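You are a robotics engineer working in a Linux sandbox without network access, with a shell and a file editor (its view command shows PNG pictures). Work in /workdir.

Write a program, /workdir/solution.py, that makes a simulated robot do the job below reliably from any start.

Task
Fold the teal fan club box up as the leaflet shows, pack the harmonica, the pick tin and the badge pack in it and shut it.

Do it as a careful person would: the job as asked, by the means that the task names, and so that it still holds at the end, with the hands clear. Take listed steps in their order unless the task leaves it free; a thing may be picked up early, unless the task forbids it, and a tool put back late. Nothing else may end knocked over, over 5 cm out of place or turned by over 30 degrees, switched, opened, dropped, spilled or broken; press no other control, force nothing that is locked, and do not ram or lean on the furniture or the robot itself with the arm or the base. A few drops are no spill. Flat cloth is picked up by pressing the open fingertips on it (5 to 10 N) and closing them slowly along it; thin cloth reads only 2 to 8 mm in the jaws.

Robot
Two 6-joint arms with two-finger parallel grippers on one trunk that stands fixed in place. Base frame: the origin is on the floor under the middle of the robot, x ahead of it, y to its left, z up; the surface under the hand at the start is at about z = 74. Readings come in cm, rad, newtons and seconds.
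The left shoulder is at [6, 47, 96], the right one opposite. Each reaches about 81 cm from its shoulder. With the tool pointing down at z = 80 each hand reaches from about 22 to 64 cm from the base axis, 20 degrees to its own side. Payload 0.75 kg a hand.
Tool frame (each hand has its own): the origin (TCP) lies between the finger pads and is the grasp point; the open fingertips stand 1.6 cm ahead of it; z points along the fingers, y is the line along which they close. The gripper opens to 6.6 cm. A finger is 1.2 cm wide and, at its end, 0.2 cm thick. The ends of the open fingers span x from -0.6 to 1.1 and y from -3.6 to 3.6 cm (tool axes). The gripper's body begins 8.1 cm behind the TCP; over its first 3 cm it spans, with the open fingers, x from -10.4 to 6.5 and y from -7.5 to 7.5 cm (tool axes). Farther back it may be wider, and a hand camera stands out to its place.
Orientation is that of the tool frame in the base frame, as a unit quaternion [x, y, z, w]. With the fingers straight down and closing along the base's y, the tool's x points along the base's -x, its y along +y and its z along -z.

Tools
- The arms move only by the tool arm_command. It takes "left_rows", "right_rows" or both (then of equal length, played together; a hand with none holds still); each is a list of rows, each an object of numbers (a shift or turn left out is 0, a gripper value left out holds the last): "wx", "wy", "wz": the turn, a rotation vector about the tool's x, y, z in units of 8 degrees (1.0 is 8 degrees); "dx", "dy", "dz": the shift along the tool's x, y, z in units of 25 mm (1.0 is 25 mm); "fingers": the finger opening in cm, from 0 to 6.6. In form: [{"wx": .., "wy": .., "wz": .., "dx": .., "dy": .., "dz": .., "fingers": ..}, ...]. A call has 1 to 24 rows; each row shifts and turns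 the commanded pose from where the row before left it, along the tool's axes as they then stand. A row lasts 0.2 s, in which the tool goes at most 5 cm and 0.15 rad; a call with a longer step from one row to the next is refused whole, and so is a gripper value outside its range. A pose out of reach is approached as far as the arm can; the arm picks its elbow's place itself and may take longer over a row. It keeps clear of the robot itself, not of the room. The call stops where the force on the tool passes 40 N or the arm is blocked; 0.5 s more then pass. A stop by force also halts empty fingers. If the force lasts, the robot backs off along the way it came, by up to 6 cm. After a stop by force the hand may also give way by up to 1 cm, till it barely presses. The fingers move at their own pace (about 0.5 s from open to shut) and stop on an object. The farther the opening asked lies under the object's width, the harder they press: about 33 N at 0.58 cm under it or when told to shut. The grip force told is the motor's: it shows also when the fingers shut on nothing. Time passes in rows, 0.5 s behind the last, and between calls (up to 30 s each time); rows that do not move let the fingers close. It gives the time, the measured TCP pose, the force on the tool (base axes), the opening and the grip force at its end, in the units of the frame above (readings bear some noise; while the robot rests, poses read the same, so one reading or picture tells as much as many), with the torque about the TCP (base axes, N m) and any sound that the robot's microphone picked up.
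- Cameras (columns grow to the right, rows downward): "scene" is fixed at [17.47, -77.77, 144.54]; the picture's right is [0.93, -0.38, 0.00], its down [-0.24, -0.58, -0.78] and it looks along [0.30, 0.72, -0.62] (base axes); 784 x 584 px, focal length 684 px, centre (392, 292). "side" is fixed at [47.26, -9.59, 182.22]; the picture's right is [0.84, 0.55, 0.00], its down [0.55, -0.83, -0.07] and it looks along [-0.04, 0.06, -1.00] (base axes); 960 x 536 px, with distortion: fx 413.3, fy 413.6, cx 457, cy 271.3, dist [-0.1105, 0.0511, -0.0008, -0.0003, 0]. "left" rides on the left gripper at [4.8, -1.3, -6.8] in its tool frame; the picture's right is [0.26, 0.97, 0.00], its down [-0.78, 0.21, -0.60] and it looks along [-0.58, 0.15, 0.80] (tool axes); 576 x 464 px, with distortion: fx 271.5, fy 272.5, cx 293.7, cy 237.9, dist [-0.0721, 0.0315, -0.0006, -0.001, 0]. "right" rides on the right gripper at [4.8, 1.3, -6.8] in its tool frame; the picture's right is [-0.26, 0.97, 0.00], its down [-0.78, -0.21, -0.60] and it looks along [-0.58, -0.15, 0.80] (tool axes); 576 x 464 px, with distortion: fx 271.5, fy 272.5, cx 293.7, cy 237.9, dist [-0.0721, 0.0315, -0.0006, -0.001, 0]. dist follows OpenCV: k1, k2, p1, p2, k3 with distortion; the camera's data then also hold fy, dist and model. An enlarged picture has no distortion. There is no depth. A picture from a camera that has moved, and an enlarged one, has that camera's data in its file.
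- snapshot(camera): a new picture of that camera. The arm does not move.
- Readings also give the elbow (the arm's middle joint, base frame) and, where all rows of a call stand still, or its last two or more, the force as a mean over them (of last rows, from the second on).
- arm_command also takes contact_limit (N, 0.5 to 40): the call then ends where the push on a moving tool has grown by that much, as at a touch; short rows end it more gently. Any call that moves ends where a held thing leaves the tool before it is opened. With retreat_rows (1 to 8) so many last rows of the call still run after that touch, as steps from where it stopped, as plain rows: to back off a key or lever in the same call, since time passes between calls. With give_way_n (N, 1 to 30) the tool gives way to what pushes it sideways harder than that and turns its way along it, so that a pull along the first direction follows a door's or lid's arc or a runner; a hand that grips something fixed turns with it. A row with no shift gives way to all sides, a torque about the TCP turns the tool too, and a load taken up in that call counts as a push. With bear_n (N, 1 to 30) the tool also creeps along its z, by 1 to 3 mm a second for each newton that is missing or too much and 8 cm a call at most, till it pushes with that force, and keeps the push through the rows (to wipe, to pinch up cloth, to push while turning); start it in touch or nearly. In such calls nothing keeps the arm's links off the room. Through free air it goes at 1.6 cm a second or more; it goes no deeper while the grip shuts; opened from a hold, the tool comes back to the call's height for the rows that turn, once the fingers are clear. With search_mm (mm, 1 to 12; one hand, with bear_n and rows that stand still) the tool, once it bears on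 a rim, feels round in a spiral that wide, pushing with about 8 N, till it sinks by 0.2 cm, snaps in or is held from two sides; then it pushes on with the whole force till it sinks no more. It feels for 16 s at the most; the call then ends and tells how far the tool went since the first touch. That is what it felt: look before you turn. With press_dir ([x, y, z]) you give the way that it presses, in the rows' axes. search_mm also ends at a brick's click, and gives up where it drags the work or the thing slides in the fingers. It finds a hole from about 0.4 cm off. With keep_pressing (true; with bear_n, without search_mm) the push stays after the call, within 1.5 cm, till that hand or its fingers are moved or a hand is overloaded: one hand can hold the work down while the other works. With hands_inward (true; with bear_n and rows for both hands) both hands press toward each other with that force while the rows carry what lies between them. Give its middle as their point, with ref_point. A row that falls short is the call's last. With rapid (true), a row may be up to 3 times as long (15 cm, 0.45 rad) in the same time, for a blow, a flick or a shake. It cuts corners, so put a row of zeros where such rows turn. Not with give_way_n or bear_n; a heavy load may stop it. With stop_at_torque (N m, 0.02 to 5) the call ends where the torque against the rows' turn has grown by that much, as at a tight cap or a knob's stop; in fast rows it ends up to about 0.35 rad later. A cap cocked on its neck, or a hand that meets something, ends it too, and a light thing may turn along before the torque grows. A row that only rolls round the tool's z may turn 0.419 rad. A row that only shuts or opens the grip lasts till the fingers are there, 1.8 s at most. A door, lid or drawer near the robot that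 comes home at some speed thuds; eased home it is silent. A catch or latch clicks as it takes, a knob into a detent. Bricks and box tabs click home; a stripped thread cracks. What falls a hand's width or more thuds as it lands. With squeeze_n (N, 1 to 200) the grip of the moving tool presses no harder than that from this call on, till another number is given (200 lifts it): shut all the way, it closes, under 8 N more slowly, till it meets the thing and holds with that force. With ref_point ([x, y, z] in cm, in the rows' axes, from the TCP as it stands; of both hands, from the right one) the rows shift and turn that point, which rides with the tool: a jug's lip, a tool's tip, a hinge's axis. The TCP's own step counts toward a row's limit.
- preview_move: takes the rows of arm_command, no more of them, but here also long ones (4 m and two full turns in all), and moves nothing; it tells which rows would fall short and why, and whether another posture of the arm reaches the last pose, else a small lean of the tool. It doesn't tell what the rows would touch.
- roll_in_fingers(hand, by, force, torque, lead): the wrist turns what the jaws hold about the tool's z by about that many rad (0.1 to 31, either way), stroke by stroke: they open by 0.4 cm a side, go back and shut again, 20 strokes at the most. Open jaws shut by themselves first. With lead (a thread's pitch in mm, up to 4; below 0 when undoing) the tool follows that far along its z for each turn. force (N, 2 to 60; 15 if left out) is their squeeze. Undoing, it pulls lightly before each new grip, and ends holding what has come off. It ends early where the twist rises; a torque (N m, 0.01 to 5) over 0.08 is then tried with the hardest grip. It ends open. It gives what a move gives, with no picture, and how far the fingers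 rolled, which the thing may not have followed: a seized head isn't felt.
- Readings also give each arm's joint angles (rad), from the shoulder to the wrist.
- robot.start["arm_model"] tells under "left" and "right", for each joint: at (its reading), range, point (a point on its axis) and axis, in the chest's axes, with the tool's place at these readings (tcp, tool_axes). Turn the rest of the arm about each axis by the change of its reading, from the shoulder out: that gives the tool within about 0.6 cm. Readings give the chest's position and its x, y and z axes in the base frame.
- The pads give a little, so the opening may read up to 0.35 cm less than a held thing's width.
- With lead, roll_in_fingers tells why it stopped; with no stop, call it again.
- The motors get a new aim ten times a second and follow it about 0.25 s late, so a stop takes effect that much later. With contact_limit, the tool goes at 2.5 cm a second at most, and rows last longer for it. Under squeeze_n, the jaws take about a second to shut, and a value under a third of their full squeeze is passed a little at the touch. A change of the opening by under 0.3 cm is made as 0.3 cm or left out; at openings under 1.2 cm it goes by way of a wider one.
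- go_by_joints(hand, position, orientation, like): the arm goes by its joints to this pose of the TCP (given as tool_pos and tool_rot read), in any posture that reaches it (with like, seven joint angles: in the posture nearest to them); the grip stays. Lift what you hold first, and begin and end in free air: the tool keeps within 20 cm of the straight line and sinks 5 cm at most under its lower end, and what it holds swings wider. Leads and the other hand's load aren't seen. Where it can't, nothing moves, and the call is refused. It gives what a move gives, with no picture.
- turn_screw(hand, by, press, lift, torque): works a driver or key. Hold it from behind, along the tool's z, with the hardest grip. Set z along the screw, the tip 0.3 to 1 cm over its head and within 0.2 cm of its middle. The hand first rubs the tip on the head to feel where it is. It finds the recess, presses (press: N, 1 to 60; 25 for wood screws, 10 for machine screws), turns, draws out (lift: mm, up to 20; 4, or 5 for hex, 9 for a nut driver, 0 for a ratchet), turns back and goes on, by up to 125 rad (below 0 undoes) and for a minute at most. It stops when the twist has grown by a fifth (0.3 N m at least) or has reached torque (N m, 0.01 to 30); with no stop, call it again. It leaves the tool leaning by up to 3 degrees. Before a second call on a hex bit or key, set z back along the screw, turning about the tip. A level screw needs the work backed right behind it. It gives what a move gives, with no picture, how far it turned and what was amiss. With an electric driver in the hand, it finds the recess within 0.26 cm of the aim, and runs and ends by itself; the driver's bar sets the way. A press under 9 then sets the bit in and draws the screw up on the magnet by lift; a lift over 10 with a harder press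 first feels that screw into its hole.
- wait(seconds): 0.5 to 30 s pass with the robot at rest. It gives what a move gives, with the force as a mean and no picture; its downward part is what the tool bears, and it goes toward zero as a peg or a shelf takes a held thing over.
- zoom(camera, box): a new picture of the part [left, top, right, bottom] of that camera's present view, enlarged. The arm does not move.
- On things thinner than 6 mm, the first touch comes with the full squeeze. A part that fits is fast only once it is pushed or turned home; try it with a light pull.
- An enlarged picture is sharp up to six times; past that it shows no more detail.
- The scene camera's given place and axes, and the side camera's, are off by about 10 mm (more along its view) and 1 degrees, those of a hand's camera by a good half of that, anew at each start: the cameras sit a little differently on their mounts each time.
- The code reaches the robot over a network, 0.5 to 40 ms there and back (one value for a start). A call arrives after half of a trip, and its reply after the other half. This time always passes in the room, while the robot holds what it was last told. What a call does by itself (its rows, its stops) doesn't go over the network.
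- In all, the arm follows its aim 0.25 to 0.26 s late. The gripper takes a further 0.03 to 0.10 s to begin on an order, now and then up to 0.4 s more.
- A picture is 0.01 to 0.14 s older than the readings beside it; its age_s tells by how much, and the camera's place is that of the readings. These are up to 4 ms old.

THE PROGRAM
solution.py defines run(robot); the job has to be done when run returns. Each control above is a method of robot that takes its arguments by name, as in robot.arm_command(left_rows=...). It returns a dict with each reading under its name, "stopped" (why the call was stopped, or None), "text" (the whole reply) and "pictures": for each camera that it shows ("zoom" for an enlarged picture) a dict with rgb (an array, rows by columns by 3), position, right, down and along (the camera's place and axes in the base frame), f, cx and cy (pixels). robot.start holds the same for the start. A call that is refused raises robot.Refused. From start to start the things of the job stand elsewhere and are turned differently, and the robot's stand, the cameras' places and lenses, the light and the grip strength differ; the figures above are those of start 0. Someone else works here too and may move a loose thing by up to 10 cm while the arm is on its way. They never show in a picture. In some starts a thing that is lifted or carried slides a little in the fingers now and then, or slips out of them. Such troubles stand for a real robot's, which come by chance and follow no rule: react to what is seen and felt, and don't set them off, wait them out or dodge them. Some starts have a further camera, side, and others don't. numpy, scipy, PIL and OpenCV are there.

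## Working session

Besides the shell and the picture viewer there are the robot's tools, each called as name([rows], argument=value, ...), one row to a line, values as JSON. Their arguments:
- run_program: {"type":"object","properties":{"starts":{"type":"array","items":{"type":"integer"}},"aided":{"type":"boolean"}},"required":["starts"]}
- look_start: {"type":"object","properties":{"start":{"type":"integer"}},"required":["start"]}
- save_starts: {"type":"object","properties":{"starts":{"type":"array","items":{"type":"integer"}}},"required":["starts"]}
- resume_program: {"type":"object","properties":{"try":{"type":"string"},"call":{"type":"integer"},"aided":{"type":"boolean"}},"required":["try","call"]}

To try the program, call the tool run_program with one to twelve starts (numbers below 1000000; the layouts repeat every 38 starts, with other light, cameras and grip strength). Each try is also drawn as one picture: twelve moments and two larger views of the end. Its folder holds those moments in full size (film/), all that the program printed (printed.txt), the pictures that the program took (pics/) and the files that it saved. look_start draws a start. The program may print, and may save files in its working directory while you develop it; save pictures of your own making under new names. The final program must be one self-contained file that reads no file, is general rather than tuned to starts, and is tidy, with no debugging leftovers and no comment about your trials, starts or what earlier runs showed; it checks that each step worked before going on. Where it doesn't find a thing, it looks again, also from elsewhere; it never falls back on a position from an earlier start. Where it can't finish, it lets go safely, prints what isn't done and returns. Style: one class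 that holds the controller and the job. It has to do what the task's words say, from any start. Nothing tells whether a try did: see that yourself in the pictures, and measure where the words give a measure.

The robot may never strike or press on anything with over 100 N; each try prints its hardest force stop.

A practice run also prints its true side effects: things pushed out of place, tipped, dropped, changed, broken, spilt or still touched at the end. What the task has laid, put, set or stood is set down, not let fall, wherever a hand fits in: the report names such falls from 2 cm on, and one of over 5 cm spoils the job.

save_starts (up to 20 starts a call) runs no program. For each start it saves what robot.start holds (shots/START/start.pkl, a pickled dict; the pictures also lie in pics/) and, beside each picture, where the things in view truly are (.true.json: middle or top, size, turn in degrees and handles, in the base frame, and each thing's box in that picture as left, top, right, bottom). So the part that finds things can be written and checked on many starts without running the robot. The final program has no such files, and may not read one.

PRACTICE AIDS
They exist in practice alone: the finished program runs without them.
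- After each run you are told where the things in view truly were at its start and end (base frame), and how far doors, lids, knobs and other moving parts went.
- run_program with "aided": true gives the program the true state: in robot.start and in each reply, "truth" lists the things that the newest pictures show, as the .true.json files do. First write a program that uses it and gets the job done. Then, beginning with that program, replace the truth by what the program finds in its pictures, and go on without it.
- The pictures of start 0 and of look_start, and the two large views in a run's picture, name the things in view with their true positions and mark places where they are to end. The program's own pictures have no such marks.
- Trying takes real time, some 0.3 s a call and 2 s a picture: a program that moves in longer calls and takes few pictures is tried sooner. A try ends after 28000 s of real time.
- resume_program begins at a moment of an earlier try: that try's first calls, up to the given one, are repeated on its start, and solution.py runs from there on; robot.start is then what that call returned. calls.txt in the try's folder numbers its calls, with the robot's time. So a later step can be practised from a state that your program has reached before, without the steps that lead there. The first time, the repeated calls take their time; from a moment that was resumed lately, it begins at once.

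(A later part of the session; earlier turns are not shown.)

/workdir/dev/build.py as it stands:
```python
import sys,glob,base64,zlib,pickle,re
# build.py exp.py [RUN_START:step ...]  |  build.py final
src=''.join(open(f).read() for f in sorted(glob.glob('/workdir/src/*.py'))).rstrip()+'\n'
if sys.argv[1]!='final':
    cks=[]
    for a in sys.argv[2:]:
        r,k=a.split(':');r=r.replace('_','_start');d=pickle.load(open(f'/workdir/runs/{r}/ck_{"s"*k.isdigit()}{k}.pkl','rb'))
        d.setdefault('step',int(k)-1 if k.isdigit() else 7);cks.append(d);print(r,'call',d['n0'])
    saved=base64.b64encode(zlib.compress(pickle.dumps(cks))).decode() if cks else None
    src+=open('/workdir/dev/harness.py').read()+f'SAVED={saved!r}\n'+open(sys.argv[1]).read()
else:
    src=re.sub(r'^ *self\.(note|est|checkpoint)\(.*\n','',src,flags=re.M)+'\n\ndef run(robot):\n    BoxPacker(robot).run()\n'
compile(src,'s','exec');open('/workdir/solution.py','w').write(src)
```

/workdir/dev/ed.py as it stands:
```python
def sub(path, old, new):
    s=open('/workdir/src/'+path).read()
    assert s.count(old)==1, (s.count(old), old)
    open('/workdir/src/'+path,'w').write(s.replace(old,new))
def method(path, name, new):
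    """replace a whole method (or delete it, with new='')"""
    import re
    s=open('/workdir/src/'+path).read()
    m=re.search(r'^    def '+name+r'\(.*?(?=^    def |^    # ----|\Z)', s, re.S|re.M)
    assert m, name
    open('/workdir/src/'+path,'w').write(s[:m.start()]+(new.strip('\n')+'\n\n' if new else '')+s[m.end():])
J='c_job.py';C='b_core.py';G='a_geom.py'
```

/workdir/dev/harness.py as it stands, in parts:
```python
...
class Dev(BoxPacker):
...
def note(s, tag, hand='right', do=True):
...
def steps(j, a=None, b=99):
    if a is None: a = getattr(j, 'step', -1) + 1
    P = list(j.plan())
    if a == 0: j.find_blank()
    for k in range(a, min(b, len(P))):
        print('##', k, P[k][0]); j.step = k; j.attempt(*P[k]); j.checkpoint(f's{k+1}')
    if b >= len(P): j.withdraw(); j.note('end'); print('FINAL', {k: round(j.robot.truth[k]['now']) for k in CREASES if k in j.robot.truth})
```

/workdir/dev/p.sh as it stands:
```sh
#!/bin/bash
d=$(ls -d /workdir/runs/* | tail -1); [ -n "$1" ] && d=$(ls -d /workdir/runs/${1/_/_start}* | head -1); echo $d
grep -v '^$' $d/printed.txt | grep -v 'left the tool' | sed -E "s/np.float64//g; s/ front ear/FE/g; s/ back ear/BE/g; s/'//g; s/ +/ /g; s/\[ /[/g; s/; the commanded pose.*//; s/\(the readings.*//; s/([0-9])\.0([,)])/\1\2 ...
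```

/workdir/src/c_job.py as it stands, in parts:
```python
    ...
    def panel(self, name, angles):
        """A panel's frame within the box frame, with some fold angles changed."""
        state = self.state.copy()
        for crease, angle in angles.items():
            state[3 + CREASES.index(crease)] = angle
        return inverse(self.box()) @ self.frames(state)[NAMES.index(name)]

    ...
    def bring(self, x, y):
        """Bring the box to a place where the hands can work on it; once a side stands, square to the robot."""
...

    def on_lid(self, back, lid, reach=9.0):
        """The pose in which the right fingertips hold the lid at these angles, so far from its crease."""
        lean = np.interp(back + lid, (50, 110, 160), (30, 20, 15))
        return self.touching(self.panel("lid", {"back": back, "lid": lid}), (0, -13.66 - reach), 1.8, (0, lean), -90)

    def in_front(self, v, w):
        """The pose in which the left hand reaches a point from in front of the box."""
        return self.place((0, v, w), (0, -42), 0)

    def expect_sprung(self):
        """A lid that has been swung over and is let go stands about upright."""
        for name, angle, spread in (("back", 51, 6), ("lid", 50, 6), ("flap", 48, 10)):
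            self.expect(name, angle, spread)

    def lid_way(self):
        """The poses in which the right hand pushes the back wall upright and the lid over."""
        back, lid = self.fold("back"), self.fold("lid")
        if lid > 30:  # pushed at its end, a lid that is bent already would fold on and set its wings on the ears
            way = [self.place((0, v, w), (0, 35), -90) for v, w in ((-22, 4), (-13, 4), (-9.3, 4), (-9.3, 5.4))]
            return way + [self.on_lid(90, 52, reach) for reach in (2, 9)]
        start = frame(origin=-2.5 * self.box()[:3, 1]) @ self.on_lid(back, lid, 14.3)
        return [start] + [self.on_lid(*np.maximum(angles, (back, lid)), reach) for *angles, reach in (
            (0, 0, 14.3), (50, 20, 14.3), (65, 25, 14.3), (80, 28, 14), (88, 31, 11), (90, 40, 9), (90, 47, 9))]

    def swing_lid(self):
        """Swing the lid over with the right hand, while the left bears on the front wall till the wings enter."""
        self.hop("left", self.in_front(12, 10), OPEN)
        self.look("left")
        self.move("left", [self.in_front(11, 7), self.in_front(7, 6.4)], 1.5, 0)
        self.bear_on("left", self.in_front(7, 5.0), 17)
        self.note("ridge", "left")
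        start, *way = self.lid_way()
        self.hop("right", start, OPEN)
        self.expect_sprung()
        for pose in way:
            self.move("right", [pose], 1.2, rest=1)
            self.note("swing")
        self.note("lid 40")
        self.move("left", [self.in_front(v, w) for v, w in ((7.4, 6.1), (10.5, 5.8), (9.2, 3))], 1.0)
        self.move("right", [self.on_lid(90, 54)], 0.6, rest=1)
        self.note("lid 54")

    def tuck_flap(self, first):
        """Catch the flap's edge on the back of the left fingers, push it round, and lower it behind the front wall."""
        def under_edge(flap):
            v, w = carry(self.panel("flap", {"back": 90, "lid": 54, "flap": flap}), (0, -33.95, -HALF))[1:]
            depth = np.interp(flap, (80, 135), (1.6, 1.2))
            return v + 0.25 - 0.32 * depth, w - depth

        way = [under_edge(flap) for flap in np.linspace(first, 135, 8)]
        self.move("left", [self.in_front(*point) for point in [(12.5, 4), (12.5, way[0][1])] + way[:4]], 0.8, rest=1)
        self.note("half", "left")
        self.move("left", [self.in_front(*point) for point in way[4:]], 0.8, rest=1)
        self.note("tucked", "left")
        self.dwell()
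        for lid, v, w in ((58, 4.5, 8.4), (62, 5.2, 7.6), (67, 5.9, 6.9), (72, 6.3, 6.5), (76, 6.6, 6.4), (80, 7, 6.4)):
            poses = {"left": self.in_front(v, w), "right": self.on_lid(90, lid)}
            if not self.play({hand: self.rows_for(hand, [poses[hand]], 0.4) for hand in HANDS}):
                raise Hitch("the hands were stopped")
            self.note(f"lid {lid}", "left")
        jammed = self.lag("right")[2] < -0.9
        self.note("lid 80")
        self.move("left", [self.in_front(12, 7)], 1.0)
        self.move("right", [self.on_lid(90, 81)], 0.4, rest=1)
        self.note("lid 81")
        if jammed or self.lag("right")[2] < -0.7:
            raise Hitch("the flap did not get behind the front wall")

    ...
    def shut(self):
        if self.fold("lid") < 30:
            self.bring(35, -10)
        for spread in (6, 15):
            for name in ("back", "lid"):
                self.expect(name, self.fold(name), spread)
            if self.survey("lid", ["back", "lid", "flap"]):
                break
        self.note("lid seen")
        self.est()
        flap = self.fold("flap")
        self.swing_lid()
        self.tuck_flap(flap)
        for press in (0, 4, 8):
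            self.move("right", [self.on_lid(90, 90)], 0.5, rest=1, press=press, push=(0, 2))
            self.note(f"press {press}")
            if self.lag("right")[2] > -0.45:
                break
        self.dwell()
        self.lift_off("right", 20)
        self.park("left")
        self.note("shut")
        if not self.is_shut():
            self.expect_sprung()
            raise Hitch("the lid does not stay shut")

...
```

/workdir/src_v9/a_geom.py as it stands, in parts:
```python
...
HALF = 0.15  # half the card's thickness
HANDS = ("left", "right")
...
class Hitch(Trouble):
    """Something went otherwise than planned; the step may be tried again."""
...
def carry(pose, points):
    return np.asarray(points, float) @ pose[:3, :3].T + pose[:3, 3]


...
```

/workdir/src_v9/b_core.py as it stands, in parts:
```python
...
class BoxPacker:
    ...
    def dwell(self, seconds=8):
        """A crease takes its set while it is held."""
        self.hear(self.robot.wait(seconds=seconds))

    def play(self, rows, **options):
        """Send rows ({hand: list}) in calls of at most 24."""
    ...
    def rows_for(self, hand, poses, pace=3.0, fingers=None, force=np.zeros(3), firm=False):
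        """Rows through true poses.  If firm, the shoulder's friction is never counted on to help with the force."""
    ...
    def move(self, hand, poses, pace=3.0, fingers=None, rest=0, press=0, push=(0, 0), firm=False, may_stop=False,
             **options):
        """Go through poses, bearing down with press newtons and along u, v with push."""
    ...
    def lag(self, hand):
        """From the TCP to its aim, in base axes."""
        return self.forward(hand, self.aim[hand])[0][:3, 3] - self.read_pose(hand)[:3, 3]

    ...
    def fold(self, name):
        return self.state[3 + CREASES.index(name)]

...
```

```bash
cd /workdir && sed -n 30,90p dev/mock.py | cut -c1-220; timeout 500 python3 dev/mock.py 9 2>&1 | tail -30 | cut -c1-200
```

```text
G['Dev'].holds_gift=lambda s:True
G['Dev'].is_shut=lambda s,f=G['Dev'].is_shut:(f(s),True)[1]
G['Dev'].slid_by=lambda s,n,p:0
TR={o['name']:o for f in glob.glob(f'/workdir/shots/{sys.argv[1]}/pics/*.true.json') for o in json.load(open(f))['things']}
G['Dev'].spot_gift=lambda s,n,p,near=None:np.array([*TR[n]['centre'][:2],74.9,TR[n]['yaw']] if near is None else near,float)
G['Dev'].pinch_and_roll=lambda s,o,sp,span,a,most,lim:(_par(s,o,sp,span,a,most,lim),min(lim,a+most+25))[1]
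def _track(s,p,*a,**k):
    for n in CREASES:
        if s.doubt(n)>4: s.expect(n,getattr(s,'mockrest',{}).get(n,s.fold(n)+27*('ear' in n)+5*(n in SIGN)+11*('wing' in n)),1)
    return 100
G['Dev'].correct=_track
class Mock:
    Refused=RuntimeError
    def __init__(s,d):
        d['truth']=[dict(name=n,now=60) for n in CREASES]
        s.start=d;s.J=BoxPacker(s);s.q={h:s.J.read_joints(h) for h in HANDS};s.c={h:s.J.read_pose(h) for h in HANDS};s.w={h:6.6 for h in HANDS};s.t=0;s.n=0
        if SAVED:
            v=min(pickle.loads(zlib.decompress(base64.b64decode(SAVED))),key=lambda d:d['reading']['time']);s.c=dict(v['command']);s.q=dict(v['aim']);s.w={h:v['reading'][h+'_grip_width'] for h in HANDS};s.n=v['n0']
    def reply(s):
        s.n+=1;r=dict(s.start,time=s.t,text='',stopped=None);r.pop('truth',0)
        for h in HANDS:
            q=s.q[h]-s.J.softness(h,s.q[h]).mean(0);T=s.J.forward(h,q)[0]
            r.update({h+'_tool_pos':T[:3,3],h+'_tool_rot':Rotation.from_matrix(T[:3,:3]).as_quat(),h+'_joint angles':np.insert(q,2,0),h+'_grip_width':s.w[h]})
        return r
    def arm_command(s,left_rows=None,right_rows=None,**k):
        R=dict(left=left_rows,right=right_rows);n=max(len(r or[]) for r in R.values());assert n<=24;worst=[99,99,99,99,99];C=cKDTree(np.vstack([carry(f,c) for f,c in zip(JOB[0].frames(),CARD)]))
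        for i in range(n):
            for h in HANDS:
                if R[h]:
                    r=R[h][i];x=np.r_[[r.get(a,0)*2.5 for a in('dx','dy','dz')],[np.radians(r.get(a,0)*8) for a in('wx','wy','wz')]]
                    assert np.linalg.norm(x[:3])<=5 and np.linalg.norm(x[3:])<=.15
                    s.c[h]=s.c[h]@twist(x);q=s.J.solve(h,s.c[h],s.q[h]);s.w[h]=r.get('fingers',s.w[h])
                    if q is None:print('MOCK unreachable',s.n+1,h)
                    else:s.q[h]=q
            T={h:s.J.forward(h,s.q[h]-s.J.softness(h,s.q[h]).mean(0)+JOB[0].joint_errors(h))[0] for h in HANDS};P={h:carry(T[h],hull(s.w[h])) for h in HANDS};A=np.vstack(list(P.values()));B=np.vstack([p[:len(BODY)] for p
            worst=np.minimum(worst,[cKDTree(P['left']).query(P['right'],distance_upper_bound=6)[0].min(),np.hypot(np.maximum(A[:,0]-18.5,0),np.maximum(A[:,2]-83,0)).min(),B[:,2].min()-74,C.query(B,distance_upper_bound=6)
        st=getattr(JOB[0],'step',0);W[st]=np.minimum(W.get(st,9),worst)
        if len(sys.argv)>2 and st==int(sys.argv[2]) and (worst<[2.3,1.2,1.2,1.2,1.2]).any():print('MOCK call',s.n+1,'after',getattr(s,'tag',''),worst)
        s.t+=.5+.2*n;return s.reply()
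    def go_by_joints(s,hand,position,orientation,like=None):
        s.c[hand]=frame(Rotation.from_quat(orientation).as_matrix(),position);s.q[hand]=s.J.solve(hand,s.c[hand],s.q[hand]);return s.reply()
    def snapshot(s,camera):
        s.n+=1;p=s.start['pictures'][camera];return dict(text='',stopped=None,pictures={camera:dict(p,rgb=p['rgb']*0)})
    def wait(s,seconds):return s.reply()
m=Mock(pickle.load(open(f'/workdir/shots/{sys.argv[1]}/start.pkl','rb')));buf=io.StringIO()
G['MOCK']=True;G['STIFFNESS']=G['STIFFNESS']*1e6
with contextlib.redirect_stdout(buf):run(m)
o=buf.getvalue();i=o.find('Traceback')
print('\n'.join(l for l in o.split('\n') if l.startswith('MOCK') or ': ' in l and not l.startswith(' ')));print(o[i:].strip()[-900:] if i>=0 else 'ok',m.n,round(m.t))
print('hands/stand/table/card/items',{k:v.round(1).tolist() for k,v in W.items() if (v<[2.3,1.0,1.2,1.0,-9 if k>11 else 1]).any()})
FINAL {'front': 60, 'top': 60, 'inner': 60, 'back': 60, 'lid': 60, 'flap': 60, 'near': 60, 'near front ear': 60, 'near back ear': 60, 'near wing': 60, 'far': 60, 'far front ear': 60, 'far back ear': 6
ok 1026 64
hands/stand/table/card/items {15: [2.7, 9.0, 5.4, 0.1, 2.5]}
```

resume_program(try="072_start123", call=979, aided=true)

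```text
start 123: the program ran to its end; ended at 1866 s after 165 calls; force stops 3, the hardest at 51 N; side effects: none; picture: runs/073_start123/film.png
truly, at the start (base frame, cm): teal fan club box middle [41.7, -7.4, 74.2], turned 179.0 degrees; harmonica middle [47.4, 23.4, 75.8], turned 39.0 degrees; teal fan club box inside top [41.7, -7.6, 74.3], turned 179.0 degrees; pick tin middle [42.3, 29.7, 75.8], turned 39.0 degrees; badge pack middle [36.3, 37.0, 75.9], turned 39.0 degrees; picking board middle [41.4, 30.8, 74.4], turned 39.0 degrees; teal fan club box right side middle [31.1, -7.1, 74.2], turned to -0.0 degrees (shut 90.0, open 0.0); teal fan club box right front ear middle [31.4, 4.1, 74.2], turned to -0.0 degrees (shut 90.0, open 0.0); teal fan club box front wall middle [42.0, 3.8, 74.2], turned to -0.0 degrees (shut 90.0, open 0.0); teal fan club box wall top middle [42.1, 6.6, 74.2], turned to -0.0 degrees (shut 90.0, open 0.0); teal fan club box inner wall middle [42.2, 9.4, 74.2], turned to 0.0 degrees (shut 90.0, open 0.0); teal fan club box right back ear middle [30.8, -18.2, 74.2], turned to -0.0 degrees (shut 90.0, open 0.0); teal fan club box back wall middle [41.5, -18.6, 74.2], turned to -0.1 degrees (shut 90.0, open 0.0); teal fan club box left side middle [52.4, -7.7, 74.2], turned to -0.0 degrees (shut 90.0, open 0.0); teal fan club box left front ear middle [52.7, 3.6, 74.2], turned to -0.0 degrees (shut 90.0, open 0.0); teal fan club box left back ear middle [52.1, -18.8, 74.2], turned to -0.0 degrees (shut 90.0, open 0.0)
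truly, at the end (base frame, cm): teal fan club box middle [35.4, -8.3, 74.1], turned -179.0 degrees; harmonica middle [34.8, -13.4, 75.2], turned 2.0 degrees; teal fan club box inside top [35.4, -8.4, 74.3], turned -179.0 degrees; pick tin middle [32.0, -6.6, 75.2], turned -89.0 degrees; badge pack middle [38.8, -6.4, 75.3], turned 91.0 degrees; picking board middle [41.4, 30.8, 74.4], turned 39.0 degrees; teal fan club box right back ear middle [30.2, -16.7, 76.7], turned to 89.4 degrees (shut 90.0, open 0.0); teal fan club box back wall middle [35.5, -17.0, 76.7], turned to 87.4 degrees (shut 90.0, open 0.0); teal fan club box left back ear middle [40.9, -16.5, 76.7], turned to 89.4 degrees (shut 90.0, open 0.0); teal fan club box lid middle [35.4, -9.0, 79.3], turned to 91.8 degrees (shut 90.0, open 0.0); teal fan club box right lid wing middle [27.7, -8.8, 77.3], turned to 89.5 degrees (shut 90.0, open 0.0); teal fan club box right side middle [27.2, -8.4, 76.7], turned to 89.5 degrees (shut 90.0, open 0.0); teal fan club box left lid wing middle [43.1, -8.5, 77.3], turned to 88.6 degrees (shut 90.0, open 0.0); teal fan club box left side middle [43.5, -8.1, 76.7], turned to 89.5 degrees (shut 90.0, open 0.0); teal fan club box wall top middle [35.2, 0.1, 79.1], turned to 91.2 degrees (shut 90.0, open 0.0); teal fan club box front wall middle [35.2, 0.4, 76.7], turned to 89.4 degrees (shut 90.0, open 0.0)
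truly, parts that move: teal fan club box right side turns from 90 (shut) to 0 (open) degrees: -0 at the start, -0 to 143.9 on the way, 89.5 at the end; teal fan club box right front ear turns from 90 (shut) to 0 (open) degrees: -0 at the start, -21.5 to 135.3 on the way, 89.6 at the end; teal fan club box front wall turns from 90 (shut) to 0 (open) degrees: -0 at the start, -1.5 to 94.5 on the way, 89.4 at the end; teal fan club box wall top turns from 90 (shut) to 0 (open) degrees: -0 at the start, -3.6 to 94.2 on the way, 91.2 at the end; teal fan club box inner wall turns from 90 (shut) to 0 (open) degrees: 0 at the start, -0.4 to 123.8 on the way, 87.9 at the end; teal fan club box right back ear turns from 90 (shut) to 0 (open) degrees: -0 at the start, -21.5 to 132.1 on the way, 89.4 at the end; teal fan club box back wall turns from 90 (shut) to 0 (open) degrees: -0.1 at the start, -0.7 to 90.6 on the way, 87.4 at the end; teal fan club box left side turns from 90 (shut) to 0 (open) degrees: -0 at the start, -0 to 143.3 on the way, 89.5 at the end
```

```bash
cd /workdir; cat > dev/q.sh <<'EOF'
#!/bin/bash
W=270 /workdir/dev/p.sh $1 | sed -E 's/(harmonica|pick tin|badge pack): \([^)]*\),?//g; s/(near|far)BE: [0-9.]+,?//g; s/ w [0-9. ]+$//; s/ \{\}//' | cut -c1-${C:-175}
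EOF
chmod +x dev/q.sh; dev/q.sh 073_123
```

```text
/workdir/runs/073_start123
## 15 shut the lid
 lid seen 983 (34.7,-10.3,0,0) aim [0.07 -19.98 24.09] is [0.17 -19.96 24.05] F [-4 -2 -1.]
 est [35.1 -9.9 0.3] {top: (93,1),inner: (88,2)}
 ridge 993 (34.8,-10.6,-1,0) {top: 84,inner: 95.4,} aim [0 7 5.] is [0.11 7.11 4.97] F [-5 7 25.]
 swing 996 (34.8,-10.6,-1,0) {top: 89.3,inner: 90.5,lid: 18.8} aim [-0 -23.31 12.67] is [0.1 -23.34 12.59] F [-5 -1 1.]
 swing 998 (34.8,-10.6,-1,0) {lid: 21.0} aim [-0 -17.8 16.89] is [0.04 -17.77 16.86] F [1 -0 -4.]
 swing 1000 (34.8,-10.6,-1,0) {lid: 27.2} aim [-0 -11.38 18.83] is [0.13 -11.48 18.66] F [-4 -2 0.]
 swing 1002 (34.8,-10.6,-1,0) {lid: 32.9} aim [-0 -5.72 18.41] is [0.11 -5.76 18.3 ] F [-4 -3 -0.]
 swing 1004 (34.8,-10.6,-1,0) {lid: 37.0} aim [-0 -3.92 14.85] is [0.18 -3.99 14.7 ] F [-4 -2 2.]
 swing 1006 (34.8,-10.6,-1,0) {back: 90.5,lid: 40.4} aim [-0 -3.19 12.16] is [0.2 -3.2 12.2] F [-2 -2 2.]
 swing 1008 (34.8,-10.6,-1,0) {top: 90.8,lid: 47.3} aim [-0 -2.33 11.41] is [0.19 -2.49 11.29] F [-3 -4 2.]
 lid 40 1008 (34.8,-10.6,-1,0) aim [-0 -2.33 11.41] is [0.19 -2.49 11.29] F [-3 -4 2.]
 lid 54 1011 (34.8,-10.5,-1,0) {lid: 54,} aim [-0 -1.56 10.55] is [0.21 -1.67 10.44] F [-3 -4 2.]
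 half 1014 (34.8,-10.5,-1,0) {flap: 75.5} aim [0 6.68 9.66] is [0.04 7.08 9.2 ] F [-2 6 1.]
 tucked 1016 (34.9,-10.4,-1,0) {flap: 118.2} aim [0 3.76 9.16] is [0.45 4.6 8.28] F [-5 10 -2.]
 lid 58 1019 (35,-10.3,-1,0) {lid: 56.4,} aim [0 4.5 8.4] is [0.52 4.95 7.77] F [5 -4 -2.]
 lid 62 1021 (35,-10.3,-1,0) {lid: 58.9,flap: 111.9} aim [0 5.2 7.6] is [0.57 5.65 7.05] F [3 -2 -3.]
 lid 67 1023 (35.1,-10.1,-1,0) {lid: 62.6,flap: 104.5} aim [0 5.9 6.9] is [0.66 6.61 6.2 ] F [3 1 -5.]
 lid 72 1025 (35.3,-10,-1,0) {lid: 65.2,flap: 97.8,} aim [0 6.3 6.5] is [0.85 7.35 5.61] F [3 2 -6.]
 lid 76 1027 (35.4,-9.9,-2,0) {lid: 66.9,flap: 92.8} aim [-0 6.6 6.4] is [1.01 7.9 5.25] F [4 2 -12.]
 lid 80 1029 (35.5,-9.8,-2,0) {flap: 90.1} aim [-0 7 6.4] is [1.09 8.21 5.05] F [6 -2 -4.]
 lid 80 1029 (35.5,-9.8,-2,0) aim [-0 0.17 6.75] is [0.91 0.23 8.54] F [-10 -16 27.]
 lid 81 1032 (35.2,-9,0,0) {back: 86.4,lid: 81.5,flap: 56.2,} aim [-0 0.2 6.61] is [0.48 0.61 7 ] F [1 1 3.]
shut the lid: the flap did not get behind the front wall
 hitch 1032 (35.2,-9,0,0) aim [-0 0.2 6.61] is [0.48 0.61 7 ] F [1 1 3.]
 recovered 1046 (35.2,-9,0,0) {back: 49.2,lid: 43.1,} aim [0.12 -2.02 26.82] is [0.17 -2 26.75] F [-4 -4 -2.]
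 est [35.7 -8.4 1.1] {lid: (40,1),far wing: (92,1)}
 lid seen 1048 (35.2,-9,0,0) aim [-0.01 -13.49 27.16] is [0.17 -13.26 27.14] F [5 5 2.]
 est [35.7 -8.4 1.1] {back: (63,2),lid: (26,2),far wing: (92,1)}
 ridge 1056 (35.2,-9,0,0) aim [0 7 5.] is [-0.09 7.01 4.74] F [-4 4 18.]
 swing 1059 (35.2,-9,0,0) aim [-0 -11.71 18.74] is [-0.05 -11.8 18.78] F [-4 -2 -0.]
 swing 1061 (35.2,-9,0,0) aim [-0 -11.71 18.74] is [-0.04 -11.79 18.79] F [-4 -2 0.]
 swing 1063 (35.2,-9,0,0) aim [-0 -10.96 18.84] is [-0.07 -11.03 18.87] F [-4 -3 -1.]
 swing 1065 (35.2,-9,0,0) {back: 61.8,lid: 51.0} aim [-0 -5.72 18.41] is [0 -5.75 18.32] F [-5 -5 -1.]
 swing 1067 (35.2,-9,0,0) {back: 65,lid: 59.3,} aim [-0 -3.92 14.85] is [0.15 -4.05 15.19] F [-6 -8 7.]
 STOPPED call 1068 stopped in row 4 (right hand): the force on the tool passed its limit at 42 N 
shut the lid: the right hand was stopped
 hitch 1070 (35.6,-8.7,1,0) {back: 66.5,near wing: 89.6,} aim [0.63 -3.72 15.07] is [0.63 -3.7 15.11] F [1 1 0.]
 recovered 1084 (35.2,-8.3,2,0) {back: 49.8,lid: 43.4,flap: 58.4,} aim [0.06 -2.01 26.82] is [0.08 -1.99 26.74] F [7 8 2.]
 est [35.7 -7.7 2.3] {back: (54,1),lid: (39,1),far wing: (94,1)}
 lid seen 1086 (35.2,-8.3,2,0) aim [0.05 -13.18 27.12] is [0.21 -13.22 27.17] F [6 5 2.]
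 est [35.7 -7.7 2.3] {back: (56,1),lid: (36,2),far wing: (93,1)}
 ridge 1094 (35.2,-8.3,2,0) aim [0 7 5.] is [-0.17 7.3 4.83] F [-3 6 23.]
 swing 1097 (35.2,-8.3,2,0) {inner: 88.9} aim [0 -13 4.] is [0.12 -13.03 3.93] F [-3 -2 2.]
 swing 1099 (35.3,-8.3,2,0) {back: 90.5,} aim [0 -9.3 4 ] is [0.32 -9.02 4.67] F [-7 -8 19.]
 swing 1101 (35.3,-8.3,2,0) {top: 92.4,back: 82.6,lid: 45.3} aim [0 -9.3 5.4] is [0.33 -9.25 5.37] F [2 0 -5.]
 swing 1103 (35.3,-8.3,2,0) {back: 89.6,lid: 51.6} aim [0 -7.29 6.49] is [0.16 -7.44 6.43] F [-4 -4 1.]
 swing 1105 (35.3,-8.3,2,0) {back: 85.9,lid: 57.9} aim [-0 -1.77 10.8 ] is [0.15 -1.83 10.67] F [-4 -5 1.]
 lid 40 1105 (35.3,-8.3,2,0) aim [-0 -1.77 10.8 ] is [0.15 -1.83 10.67] F [-4 -5 1.]
 lid 54 1108 (35.3,-8.3,2,0) {lid: 60.3} aim [-0 -1.56 10.54] is [0.13 -1.64 10.42] F [-4 -5 1.]
 half 1111 (35.3,-8.3,2,0) {back: 84.4,flap: 87.8} aim [0 6.68 9.66] is [-0.02 6.69 9.61] F [-4 5 2.]
 tucked 1113 (35.3,-8.3,2,0) {lid: 62.1,flap: 126.9} aim [0 3.76 9.16] is [0.01 4.05 8.74] F [-5 8 1.]
 lid 58 1116 (35.4,-8.2,2,0) {lid: 65.7,flap: 121.3} aim [0 4.5 8.4] is [0.07 4.69 7.98] F [2 -2 1.]
 lid 62 1118 (35.4,-8.2,2,0) {lid: 67.3,flap: 117.2} aim [0 5.2 7.6] is [0.1 5.26 7.35] F [-0 1 1.]
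 lid 67 1120 (35.4,-8.2,1,0) {lid: 70.3,flap: 111.4} aim [0 5.9 6.9] is [0.18 6.11 6.6 ] F [1 0 -1.]
 lid 72 1122 (35.4,-8.3,1,0) {lid: 76.5} aim [0 6.3 6.5] is [0.2 6.5 6.24] F [0 1 1.]
 lid 76 1124 (35.4,-8.3,1,0) {back: 86.2,lid: 79.6} aim [-0 6.6 6.4] is [0.24 6.77 6.06] F [5 -4 -4.]
 lid 80 1126 (35.4,-8.3,1,0) {lid: 83.3,flap: 104.2} aim [-0 7 6.4] is [0.3 7.24 6.07] F [5 -4 -5.]
 lid 80 1126 (35.4,-8.3,1,0) aim [-0 0.17 6.75] is [0.35 0.08 6.85] F [-3 -3 4.]
 lid 81 1129 (35.4,-8.3,1,0) {flap: 91.5} aim [-0 0.2 6.61] is [0.34 0.15 6.65] F [-3 -4 3.]
 press 0 1131 (35.4,-8.3,1,0) {back: 89.4,lid: 90.3,flap: 89.7} aim [-0 0.34 5.28] is [-0.04 0.67 5.43] F [-1 -2 3.]
 shut 1137 (35.4,-8.3,1,0) {back: 87.4,lid: 91.8,flap: 87.8} aim [-0.08 0.7 25.33] is [-0.11 0.77 25.45] F [3 1 -2.]
 shut? True lid 91.8 3.4 out 1.000 1139 (35.4,-8.3,1,0) aim [-6.51 0.03 27.32] is [-6.46 0.08 27.09] F [-5 -7 -2.]
== checkpoint s16 call 1139 t 1861.0
 end 1144 (35.4,-8.3,1,0) aim [-6.97 -23.94 24.48] is [-6.97 -23.98 24.41] F [1 1 -2.]
FINAL {front: 89,top: 91,inner: 88,back: 87,lid: 92,flap: 88,near: 90,nearFE: 90,near wing: 90,far: 90,farFE: 90,far wing: 89}
```

```bash
cd /workdir && cat > /tmp/e2.py <<'EOF'
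exec(open('/workdir/dev/ed.py').read())
method(J,'tuck_flap','''
    def bend_flap(self, first):
        """With the lid half open, catch the flap's edge on the back of the left fingers and bend it right over."""
        def under_edge(flap):
            return carry(self.panel("flap", {"back": 90, "lid": 54, "flap": flap}), (0, -33.95, -HALF))[1:] - (0.9, 1.2)

        way = [under_edge(flap) for flap in np.linspace(first, 140, 8)]
        self.move("right", [self.on_lid(90, 54, 7.5)], 0.6, rest=1)
        self.note("lid 54")
        self.move("left", [self.in_front(*point) for point in [(12.5, 4), (12.5, way[0][1])] + way[:4]], 0.8, rest=1)
        self.note("half", "left")
        self.move("left", [self.in_front(*point) for point in way[4:]], 0.8, rest=1)
        self.note("bent", "left")
        self.dwell()
        self.move("left", [self.in_front(7, 9), self.in_front(12, 7.5)], 1.0)
        self.note("free", "left")

    def tuck_flap(self):
        """Push the flap in with the left fingertips while the right hand lowers it behind the front wall."""
        self.move("right", [self.on_lid(90, angle) for angle in (60, 67)], 0.6, rest=1)
        self.note("lid 67")
        self.move("left", [self.in_front(8, 7.4), self.in_front(6.2, 7)], 0.8, rest=1)
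        self.note("tucked", "left")
        for lid, v, w in ((72, 6.3, 7), (76, 6.6, 6.8), (80, 7, 6.6)):
            poses = {"left": self.in_front(v, w), "right": self.on_lid(90, lid)}
            if not self.play({hand: self.rows_for(hand, [poses[hand]], 0.4) for hand in HANDS}):
                raise Hitch("the hands were stopped")
            self.note(f"lid {lid}", "left")
        jammed = self.lag("right")[2] < -0.9
        self.note("lid 80")
        self.move("left", [self.in_front(12, 7)], 1.0)
        self.move("right", [self.on_lid(90, 81)], 0.4, rest=1)
        self.note("lid 81")
        if jammed or self.lag("right")[2] < -0.7:
            raise Hitch("the flap did not get behind the front wall")
''')
sub(J,'''        self.move("right", [self.on_lid(90, 54)], 0.6, rest=1)
        self.note("lid 54")
''','')
sub(J,"        self.tuck_flap(flap)\n","        self.bend_flap(flap)\n        self.tuck_flap()\n")
sub(J,"if lid > 30:  # pushed","if back + lid > 75:  # pushed")
sub(J,'''        if self.fold("lid") < 30:
            self.bring(35, -10)''','''        if self.fold("back") + self.fold("lid") < 75:
            self.bring(35, -10)''')
EOF
python3 /tmp/e2.py && cat > dev/x1.py <<'EOF'
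VERBOSE=(15,)
TODO=[['lid 81',1],['tucked',2]]
def fuzz(s,tag,*a,old=Dev.note):
    old(s,tag,*a)
    for f in TODO:
        if tag.startswith(f[0]):
            f[1]-=1
            if f[1]==0: raise Hitch('INJECTED at '+tag)
Dev.note=fuzz
def experiment(j): steps(j)
EOF
sed -i "s/TODO=.*/TODO=[['tucked',1],['lid 76',1]]/" dev/x1.py; python3 dev/build.py dev/x1.py 072_123:15 && python3 dev/mock.py 9 | tail -3 | cut -c1-200
```

```text
072_start123 call 979
FINAL {'front': 60, 'top': 60, 'inner': 60, 'back': 60, 'lid': 60, 'flap': 60, 'near': 60, 'near front ear': 60, 'near back ear': 60, 'near wing': 60, 'far': 60, 'far front ear': 60, 'far back ear': 6
ok 1026 70
hands/stand/table/card/items {15: [3.5, 9.0, 5.4, 0.0, 2.5]}
```

resume_program(try="072_start123", call=979, aided=true)

```text
start 123: the program ran to its end; ended at 1925 s after 177 calls; force stops 0; side effects: none; picture: runs/074_start123/film.png
truly, at the start (base frame, cm): teal fan club box middle [41.7, -7.4, 74.2], turned 179.0 degrees; harmonica middle [47.4, 23.4, 75.8], turned 39.0 degrees; teal fan club box inside top [41.7, -7.6, 74.3], turned 179.0 degrees; pick tin middle [42.3, 29.7, 75.8], turned 39.0 degrees; badge pack middle [36.3, 37.0, 75.9], turned 39.0 degrees; picking board middle [41.4, 30.8, 74.4], turned 39.0 degrees; teal fan club box right side middle [31.1, -7.1, 74.2], turned to -0.0 degrees (shut 90.0, open 0.0); teal fan club box right front ear middle [31.4, 4.1, 74.2], turned to -0.0 degrees (shut 90.0, open 0.0); teal fan club box front wall middle [42.0, 3.8, 74.2], turned to -0.0 degrees (shut 90.0, open 0.0); teal fan club box wall top middle [42.1, 6.6, 74.2], turned to -0.0 degrees (shut 90.0, open 0.0); teal fan club box inner wall middle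 [42.2, 9.4, 74.2], turned to 0.0 degrees (shut 90.0, open 0.0); teal fan club box right back ear middle [30.8, -18.2, 74.2], turned to -0.0 degrees (shut 90.0, open 0.0); teal fan club box back wall middle [41.5, -18.6, 74.2], turned to -0.1 degrees (shut 90.0, open 0.0); teal fan club box left side middle [52.4, -7.7, 74.2], turned to -0.0 degrees (shut 90.0, open 0.0); teal fan club box left front ear middle [52.7, 3.6, 74.2], turned to -0.0 degrees (shut 90.0, open 0.0); teal fan club box left back ear middle [52.1, -18.8, 74.2], turned to -0.0 degrees (shut 90.0, open 0.0)
truly, at the end (base frame, cm): teal fan club box middle [35.5, -8.4, 74.1], turned 179.0 degrees; harmonica middle [34.8, -13.7, 75.2], turned 0.0 degrees; teal fan club box inside top [35.5, -8.6, 74.3], turned 179.0 degrees; pick tin middle [32.2, -6.6, 75.2], turned -91.0 degrees; badge pack middle [39.0, -6.7, 75.3], turned 89.0 degrees; picking board middle [41.4, 30.8, 74.4], turned 39.0 degrees; teal fan club box right back ear middle [30.1, -16.7, 76.7], turned to 89.4 degrees (shut 90.0, open 0.0); teal fan club box back wall middle [35.4, -17.2, 76.7], turned to 87.2 degrees (shut 90.0, open 0.0); teal fan club box left back ear middle [40.8, -16.8, 76.7], turned to 89.4 degrees (shut 90.0, open 0.0); teal fan club box lid middle [35.5, -9.2, 79.6], turned to 89.6 degrees (shut 90.0, open 0.0); teal fan club box right lid wing middle [27.9, -8.6, 77.7], turned to 90.6 degrees (shut 90.0, open 0.0); teal fan club box right side middle [27.4, -8.3, 76.7], turned to 89.4 degrees (shut 90.0, open 0.0); teal fan club box left lid wing middle [43.3, -8.8, 77.7], turned to 88.9 degrees (shut 90.0, open 0.0); teal fan club box left side middle [43.7, -8.5, 76.7], turned to 89.4 degrees (shut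 90.0, open 0.0); teal fan club box wall top middle [35.6, -0.1, 79.2], turned to 90.4 degrees (shut 90.0, open 0.0); teal fan club box lid flap middle [35.6, -0.9, 78.0], turned to 89.4 degrees (shut 90.0, open 0.0)
truly, parts that move: teal fan club box right side turns from 90 (shut) to 0 (open) degrees: -0 at the start, -0 to 89.5 on the way, 89.4 at the end; teal fan club box right front ear turns from 90 (shut) to 0 (open) degrees: -0 at the start, -0 to 90.1 on the way, 89.6 at the end; teal fan club box front wall turns from 90 (shut) to 0 (open) degrees: -0 at the start, -0 to 90.6 on the way, 89.4 at the end; teal fan club box wall top turns from 90 (shut) to 0 (open) degrees: -0 at the start, -0 to 91.9 on the way, 90.4 at the end; teal fan club box inner wall turns from 90 (shut) to 0 (open) degrees: 0 at the start, 0 to 101.2 on the way, 88.8 at the end; teal fan club box right back ear turns from 90 (shut) to 0 (open) degrees: -0 at the start, -0 to 90.4 on the way, 89.4 at the end; teal fan club box back wall turns from 90 (shut) to 0 (open) degrees: -0.1 at the start, -0.1 to 90.5 on the way, 87.2 at the end; teal fan club box left side turns from 90 (shut) to 0 (open) degrees: -0 at the start, -0 to 89.5 on the way, 89.4 at the end
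```

```bash
cd /workdir; dev/q.sh 074_123 | grep -v swing
```

```text
/workdir/runs/074_start123
## 15 shut the lid
 lid seen 983 (34.7,-10.3,0,0) aim [0.07 -20 24.09] is [0.24 -20.11 24.02] F [-4 -1 -2.]
 est [35.1 -9.8 0.3] {top: (93,1),inner: (88,2)}
 ridge 990 (34.7,-10.5,-1,0) {top: 84.6,inner: 94.9} aim [0 7 5.] is [-0.04 7.05 4.91] F [-4 7 24.]
 lid 40 1005 (34.8,-10.5,-1,0) aim [-0 -2.33 11.41] is [0.14 -2.47 11.3 ] F [-4 -5 2.]
 lid 54 1008 (34.8,-10.4,-1,0) {lid: 53.2,} aim [-0 -2.78 9.66] is [0.06 -2.75 9.75] F [0 0 4.]
 half 1011 (34.9,-10.4,-1,0) {flap: 98.5} aim [0 5.89 9.89] is [0.17 6.16 9.6 ] F [-4 7 2.]
 bent 1013 (34.9,-10.4,-1,0) {back: 88.4,lid: 56,flap: 143.0} aim [-0 2.64 9.22] is [0.17 2.95 9.06] F [-5 8 2.]
 free 1016 (34.9,-10.5,-1,0) {lid: 57.9,flap: 84.9} aim [0 12 7.5] is [0.27 12.01 7.3 ] F [4 -5 -4.]
 lid 67 1018 (34.9,-8.8,-1,0) {back: 90.5,lid: 62.7,} aim [-0 -0.46 8.72] is [0.24 -0.46 8.62] F [-5 -5 0.]
 tucked 1020 (34.9,-8.8,-1,0) {flap: 127.5} aim [0 6.2 7 ] is [0.3 6.46 6.73] F [-4 6 2.]
shut the lid: INJECTED at tucked
 hitch 1020 (34.9,-8.8,-1,0) aim [-0 -0.46 8.72] is [0.26 -0.46 8.64] F [-3 -5 3.]
 recovered 1034 (35,-8.6,0,0) {back: 44.9,lid: 32.5,flap: 85,} aim [0.02 -2.01 26.82] is [0.1 -1.97 26.78] F [-5 -5 -2.]
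 est [35.4 -8 0.6] {top: (93,1),back: (51,6),lid: (50,6),flap: (48,10)}
 lid seen 1046 (35,-8.6,0,0) aim [1.44 -8.85 26.82] is [1.54 -8.91 26.67] F [-6 -5 -2.]
 est [35.2 -8.1 0.5] {lid: (29,1),flap: (31,2)}
 ridge 1052 (35,-8.6,0,0) aim [0 7 5.] is [-0.02 6.93 4.69] F [-1 3 20.]
 lid 40 1064 (35,-8.6,0,0) aim [0 -1.77 10.8 ] is [0.24 -1.78 10.61] F [-4 -4 -0.]
 lid 54 1067 (35,-8.5,0,0) {back: 87.7,lid: 58.6,} aim [-0 -2.78 9.66] is [0.09 -2.65 9.47] F [-0 1 3.]
 half 1070 (35,-8.5,0,0) {lid: 60.1,flap: 98.2} aim [-0 6.7 10.64] is [0.05 6.75 10.52] F [-4 5 3.]
 bent 1072 (35.3,-8.9,-1,0) {back: 83.3,lid: 64.9,flap: 138.8,} aim [0 2.64 9.22] is [0.57 3.16 8.85] F [-4 11 3.]
 free 1075 (35.3,-9,-1,0) {flap: 84.9} aim [0 12 7.5] is [0.24 12.01 7.28] F [4 -5 -5.]
 lid 67 1077 (35.2,-8.1,-1,0) {back: 90.5,} aim [-0 -0.46 8.72] is [0.2 -0.5 8.64] F [-3 -4 2.]
 tucked 1079 (35.2,-8.1,-1,0) {flap: 119.4} aim [0 6.2 7 ] is [0.03 6.39 6.7 ] F [-4 6 2.]
 lid 72 1081 (35.3,-8,-1,0) {lid: 70.4,flap: 127.8} aim [-0 6.3 7 ] is [0.11 6.46 6.67] F [2 -2 -3.]
 lid 76 1083 (35.3,-8,-1,0) {lid: 73.4,flap: 124.7} aim [-0 6.6 6.8] is [0.15 6.87 6.35] F [3 -2 -5.]
shut the lid: INJECTED at lid 76
 hitch 1083 (35.3,-8,-1,0) aim [-0 0.03 7.33] is [0.31 0.03 7.53] F [-4 -6 6.]
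 recovered 1097 (35.3,-8,-1,0) {back: 46.6,lid: 38.4,flap: 84.9,} aim [0.16 -2.03 26.82] is [0.09 -2.07 26.68] F [4 5 0.]
 est [35.8 -7.4 0.1] {flap: (46,2)}
 lid seen 1099 (35.3,-8,-1,0) aim [0.01 -14.79 27.81] is [0.14 -14.93 27.8 ] F [5 5 1.]
 est [35.8 -7.4 0.1] {back: (50,1),lid: (34,1),flap: (46,2)}
 ridge 1106 (35.3,-8,-1,0) aim [-0 7 5.] is [-0.36 7.13 4.78] F [-4 7 24.]
 lid 40 1117 (35.4,-8,-1,0) aim [0 -1.77 10.8 ] is [0.1 -1.82 10.67] F [-4 -5 -0.]
 lid 54 1120 (35.4,-8,-1,0) {back: 83.2,lid: 64.5,} aim [-0 -2.78 9.66] is [0.02 -2.71 9.48] F [-3 -3 2.]
 half 1123 (35.4,-8,-1,0) {flap: 98.9} aim [0 6.28 10.2 ] is [0.02 6.22 10.38] F [-3 6 2.]
 bent 1125 (35.6,-8.4,0,0) {flap: 138.8,} aim [0 2.64 9.22] is [0.49 3.16 9.12] F [-5 9 2.]
 free 1128 (35.6,-8.5,0,0) {flap: 84.9} aim [0 12 7.5] is [-0 11.94 7.45] F [5 -4 -4.]
 lid 67 1130 (35.5,-8.4,0,0) {back: 90.5,lid: 68.4} aim [-0 -0.46 8.72] is [0.15 -0.51 8.57] F [-3 -5 2.]
 tucked 1132 (35.5,-8.4,0,0) {flap: 110.1} aim [0 6.2 7 ] is [0.23 6.45 7.04] F [-2 5 2.]
 lid 72 1134 (35.5,-8.4,0,0) {lid: 72.9,flap: 114.3} aim [-0 6.3 7 ] is [0.2 6.39 7.06] F [2 -1 0.]
 lid 76 1136 (35.6,-8.4,-1,0) {lid: 75.6,flap: 112.6} aim [-0 6.6 6.8] is [0.4 6.73 6.9 ] F [2 -2 -2.]
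 lid 80 1138 (35.6,-8.5,-1,0) {lid: 80.2,flap: 103.6} aim [-0 7 6.6] is [0.43 7.19 6.58] F [3 -3 -3.]
 lid 80 1138 (35.6,-8.5,-1,0) aim [-0 0.17 6.75] is [0.26 0.09 6.79] F [-3 -5 3.]
 lid 81 1141 (35.6,-8.5,-1,0) {flap: 96.0} aim [-0 0.2 6.61] is [0.24 0.19 6.64] F [-3 -4 3.]
 press 0 1143 (35.5,-8.4,-1,0) {lid: 90,flap: 90.3} aim [-0 0.34 5.28] is [-0.14 0.7 5.26] F [-2 -3 2.]
 shut 1149 (35.5,-8.4,-1,0) {back: 87.2} aim [-0.17 0.76 25.22] is [-0.32 0.72 25.13] F [2 0 -2.]
 shut? True lid 89.6 3.7 out 1.000 1151 (35.5,-8.4,-1,0) aim [-6.65 -0.04 27.32] is [-6.44 -0.12 27.2 ] F [-4 -7 -4.]
== checkpoint s16 call 1151 t 1920.4
 end 1156 (35.5,-8.4,-1,0) aim [-6.4 -24.08 24.39] is [-6.39 -24.07 24.4 ] F [1 -0 -0.]
FINAL {front: 89,top: 90,inner: 89,back: 87,lid: 90,flap: 89,near: 89,nearFE: 90,near wing: 91,far: 89,far wing: 89}
```

```bash
cd /workdir && for d in runs/07[0-4]_*; do echo -n "$(basename $d) "; grep FINAL $d/printed.txt | sed -E "s/'//g" | grep -oE "(top|back|lid|flap|near wing|far wing): [0-9-]+" | tr '\n' ' '; echo; done; for s in 114 115 116 119 123 124; do dev/q.sh 072_$s | grep -E '^ (press|shut|end)' | tail -4 | cut -c1-90; done
```

```text
070_start40 
070_start41 
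070_start42 
070_start43 
070_start45 
070_start46 
070_start49 
070_start50 
070_start52 
070_start53 
070_start56 
070_start57 
071_start76 
071_start77 top: 91 back: 88 lid: 92 flap: 87 near wing: 90 far wing: 90 
071_start78 
071_start79 
071_start80 top: 89 back: 90 lid: 91 flap: 89 near wing: 89 far wing: 91 
071_start81 top: 87 back: 87 lid: 91 flap: 88 near wing: 91 far wing: 92 
071_start83 
071_start84 top: 81 back: 89 lid: 91 flap: 89 near wing: 94 far wing: 92 
071_start87 
071_start88 top: 89 back: 88 lid: 91 flap: 88 near wing: 91 far wing: 91 
071_start90 top: 87 back: 88 lid: 93 flap: 87 near wing: 89 far wing: 90 
071_start91 top: 89 back: 88 lid: 91 flap: 89 near wing: 90 far wing: 91 
072_start114 top: 85 back: 87 lid: 92 flap: 87 near wing: 89 far wing: 91 
072_start115 top: 90 back: 88 lid: 93 flap: 87 near wing: 89 far wing: 92 
072_start116 top: 79 back: 88 lid: 92 flap: 88 near wing: 91 far wing: 91 
072_start117 
072_start118 
072_start119 top: 84 back: 87 lid: 92 flap: 88 near wing: 89 far wing: 91 
072_start120 
072_start121 
072_start122 
072_start123 top: 78 back: 89 lid: 90 flap: 90 near wing: 91 far wing: 89 
072_start124 top: 90 back: 87 lid: 92 flap: 87 near wing: 89 far wing: 94 
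072_start125 top: 89 back: 88 lid: 92 flap: 87 near wing: 88 far wing: 92 
073_start123 top: 91 back: 87 lid: 92 flap: 88 near wing: 90 far wing: 89 
074_start123 top: 90 back: 87 lid: 90 flap: 89 near wing: 91 far wing: 89 
 press 0 951 (35.6,-9.3,-3,0) {back: 87.4,lid: 91.4,flap: 88.1} aim [-0 0.34 5.28] is [0.3
 shut 957 (35.6,-9.4,-3,0) aim [0.19 0.69 25.52] is [0.39 0.75 25.53] F [1 2 -3.]
 shut? True lid 87.6 3.9 out 1.000 959 (35.6,-9.4,-3,0) aim [-6.16 -0.14 27.32] is [-6.16 
 end 964 (35.6,-9.4,-3,0) aim [-5.01 -22.9 24.46] is [-5.01 -22.92 24.4 ] F [1 1 -0.]
 press 0 824 (35.1,-10.4,-2,0) {lid: 92.2,flap: 87.4} aim [-0 0.34 5.28] is [0.03 0.69 5.4
 shut 830 (35,-10.4,-2,0) aim [-0.01 0.7 25.34] is [0.09 0.63 25.39] F [1 1 -2.]
 shut? True lid 92.3 3.2 out 1.000 832 (35,-10.4,-2,0) aim [-6.05 0.39 27.32] is [-6 0.37 
 end 837 (35,-10.4,-2,0) aim [-5.02 -21.73 24.4 ] is [-5.09 -21.74 24.35] F [3 1 0.]
 press 0 927 (34.5,-10.9,-4,0) {back: 87.9,lid: 91.5,flap: 88.2} aim [-0 0.34 5.28] is [-0
 shut 933 (34.4,-10.9,-4,0) aim [-0.09 0.76 25.44] is [-0.07 0.92 25.55] F [1 -0 -3.]
 shut? True lid 89.6 3.7 out 1.000 935 (34.4,-10.9,-4,0) aim [-6.33 0.19 27.32] is [-6.35 
 end 940 (34.4,-10.9,-4,0) aim [-4.55 -21.46 24.49] is [-4.54 -21.52 24.41] F [1 -1 -1.]
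 press 0 986 (35.6,-10.3,-1,0) {lid: 91.5,flap: 88.0} aim [-0 0.34 5.28] is [-0.02 0.64 5.
 shut 992 (35.5,-10.3,-1,0) aim [-0.03 0.65 25.38] is [0.02 0.6 25.32] F [0 0 -4.]
 shut? True lid 87.9 3.9 out 1.000 994 (35.5,-10.3,-1,0) aim [-6.29 0.45 27.32] is [-6.2 0
 end 999 (35.5,-10.3,-1,0) aim [-5.29 -21.58 24.37] is [-5.3 -21.58 24.37] F [1 2 0.]
 press 0 1060 (35.5,-9.8,-2,0) {lid: 89,flap: 90.8} aim [-0 0.34 5.28] is [0.28 0.71 5.65]
 shut 1066 (35.5,-9.8,-2,0) aim [0.17 0.69 25.52] is [0.01 0.68 25.6 ] F [2 1 -3.]
 shut? True lid 92.5 1.0 out 1.000 1068 (35.5,-9.8,-2,0) aim [-6.65 -0.42 27.32] is [-6.62
 end 1073 (35.5,-9.8,-2,0) aim [-5.91 -22.83 24.2 ] is [-5.91 -22.88 24.19] F [0 0 0.]
 press 0 1206 (35.3,-9.8,1,0) {lid: 91.5,flap: 87.9} aim [-0 0.34 5.28] is [-0.2 0.99 5.58
 shut 1212 (35.3,-9.8,1,0) {back: 87.4} aim [-0.21 1 25.52] is [-0.82 0.67 25.78] F [1 2 -
 shut? True lid 97.1 1.7 out 1.000 1214 (35.3,-9.8,1,0) aim [-5.81 0.52 27.32] is [-6.26 -
 end 1219 (35.3,-9.8,1,0) aim [-5.76 -21.72 24.32] is [-5.75 -21.78 24.31] F [1 0 0.]
```

```bash
cd /workdir && cat > /tmp/e3.py <<'EOF'
exec(open('/workdir/dev/ed.py').read())
sub(J,"np.linspace(first, 140, 8)","np.linspace(min(first, 60), 118, 7)")
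sub(J,"self.on_lid(90, 54, 7.5)","self.on_lid(90, 54)")
sub(J,"def on_lid(self, back, lid, reach=9.0)","def on_lid(self, back, lid, reach=7.5)")
sub(J,"for reach in (2, 9)]","for reach in (2, 7.5)]")
sub(J,"(90, 40, 9), (90, 47, 9))]","(90, 40, 8), (90, 47, 7.5))]")
sub(J,'("flap", 48, 10)','("flap", 64, 13)')
sub(J,"[self.in_front(7, 9), self.in_front(12, 7.5)]","[self.in_front(8, 9.3), self.in_front(12, 7.8)]")
sub(J,"[self.in_front(8, 7.4), self.in_front(6.2, 7)]","[self.in_front(v, w) for v, w in ((8.8, 7.8), (7.5, 7.2), (6.2, 7))]")
sub(J,'self.lag("right")[2] < -0.9','self.lag("right")[2] < -0.8')
sub(J,'jammed or self.lag("right")[2] < -0.7','jammed or self.lag("right")[2] < -0.6')
sub(J,"bend it right over.","bend it further.")
EOF
python3 /tmp/e3.py; sed -i "s/TODO=.*/TODO=[['lid 76',1]]/" dev/x1.py; python3 dev/build.py dev/x1.py 072_123:15 && python3 dev/mock.py 9 | tail -1 | cut -c1-200
```

```text
072_start123 call 979
hands/stand/table/card/items {15: [4.6, 9.0, 5.4, 0.0, 2.5]}
```

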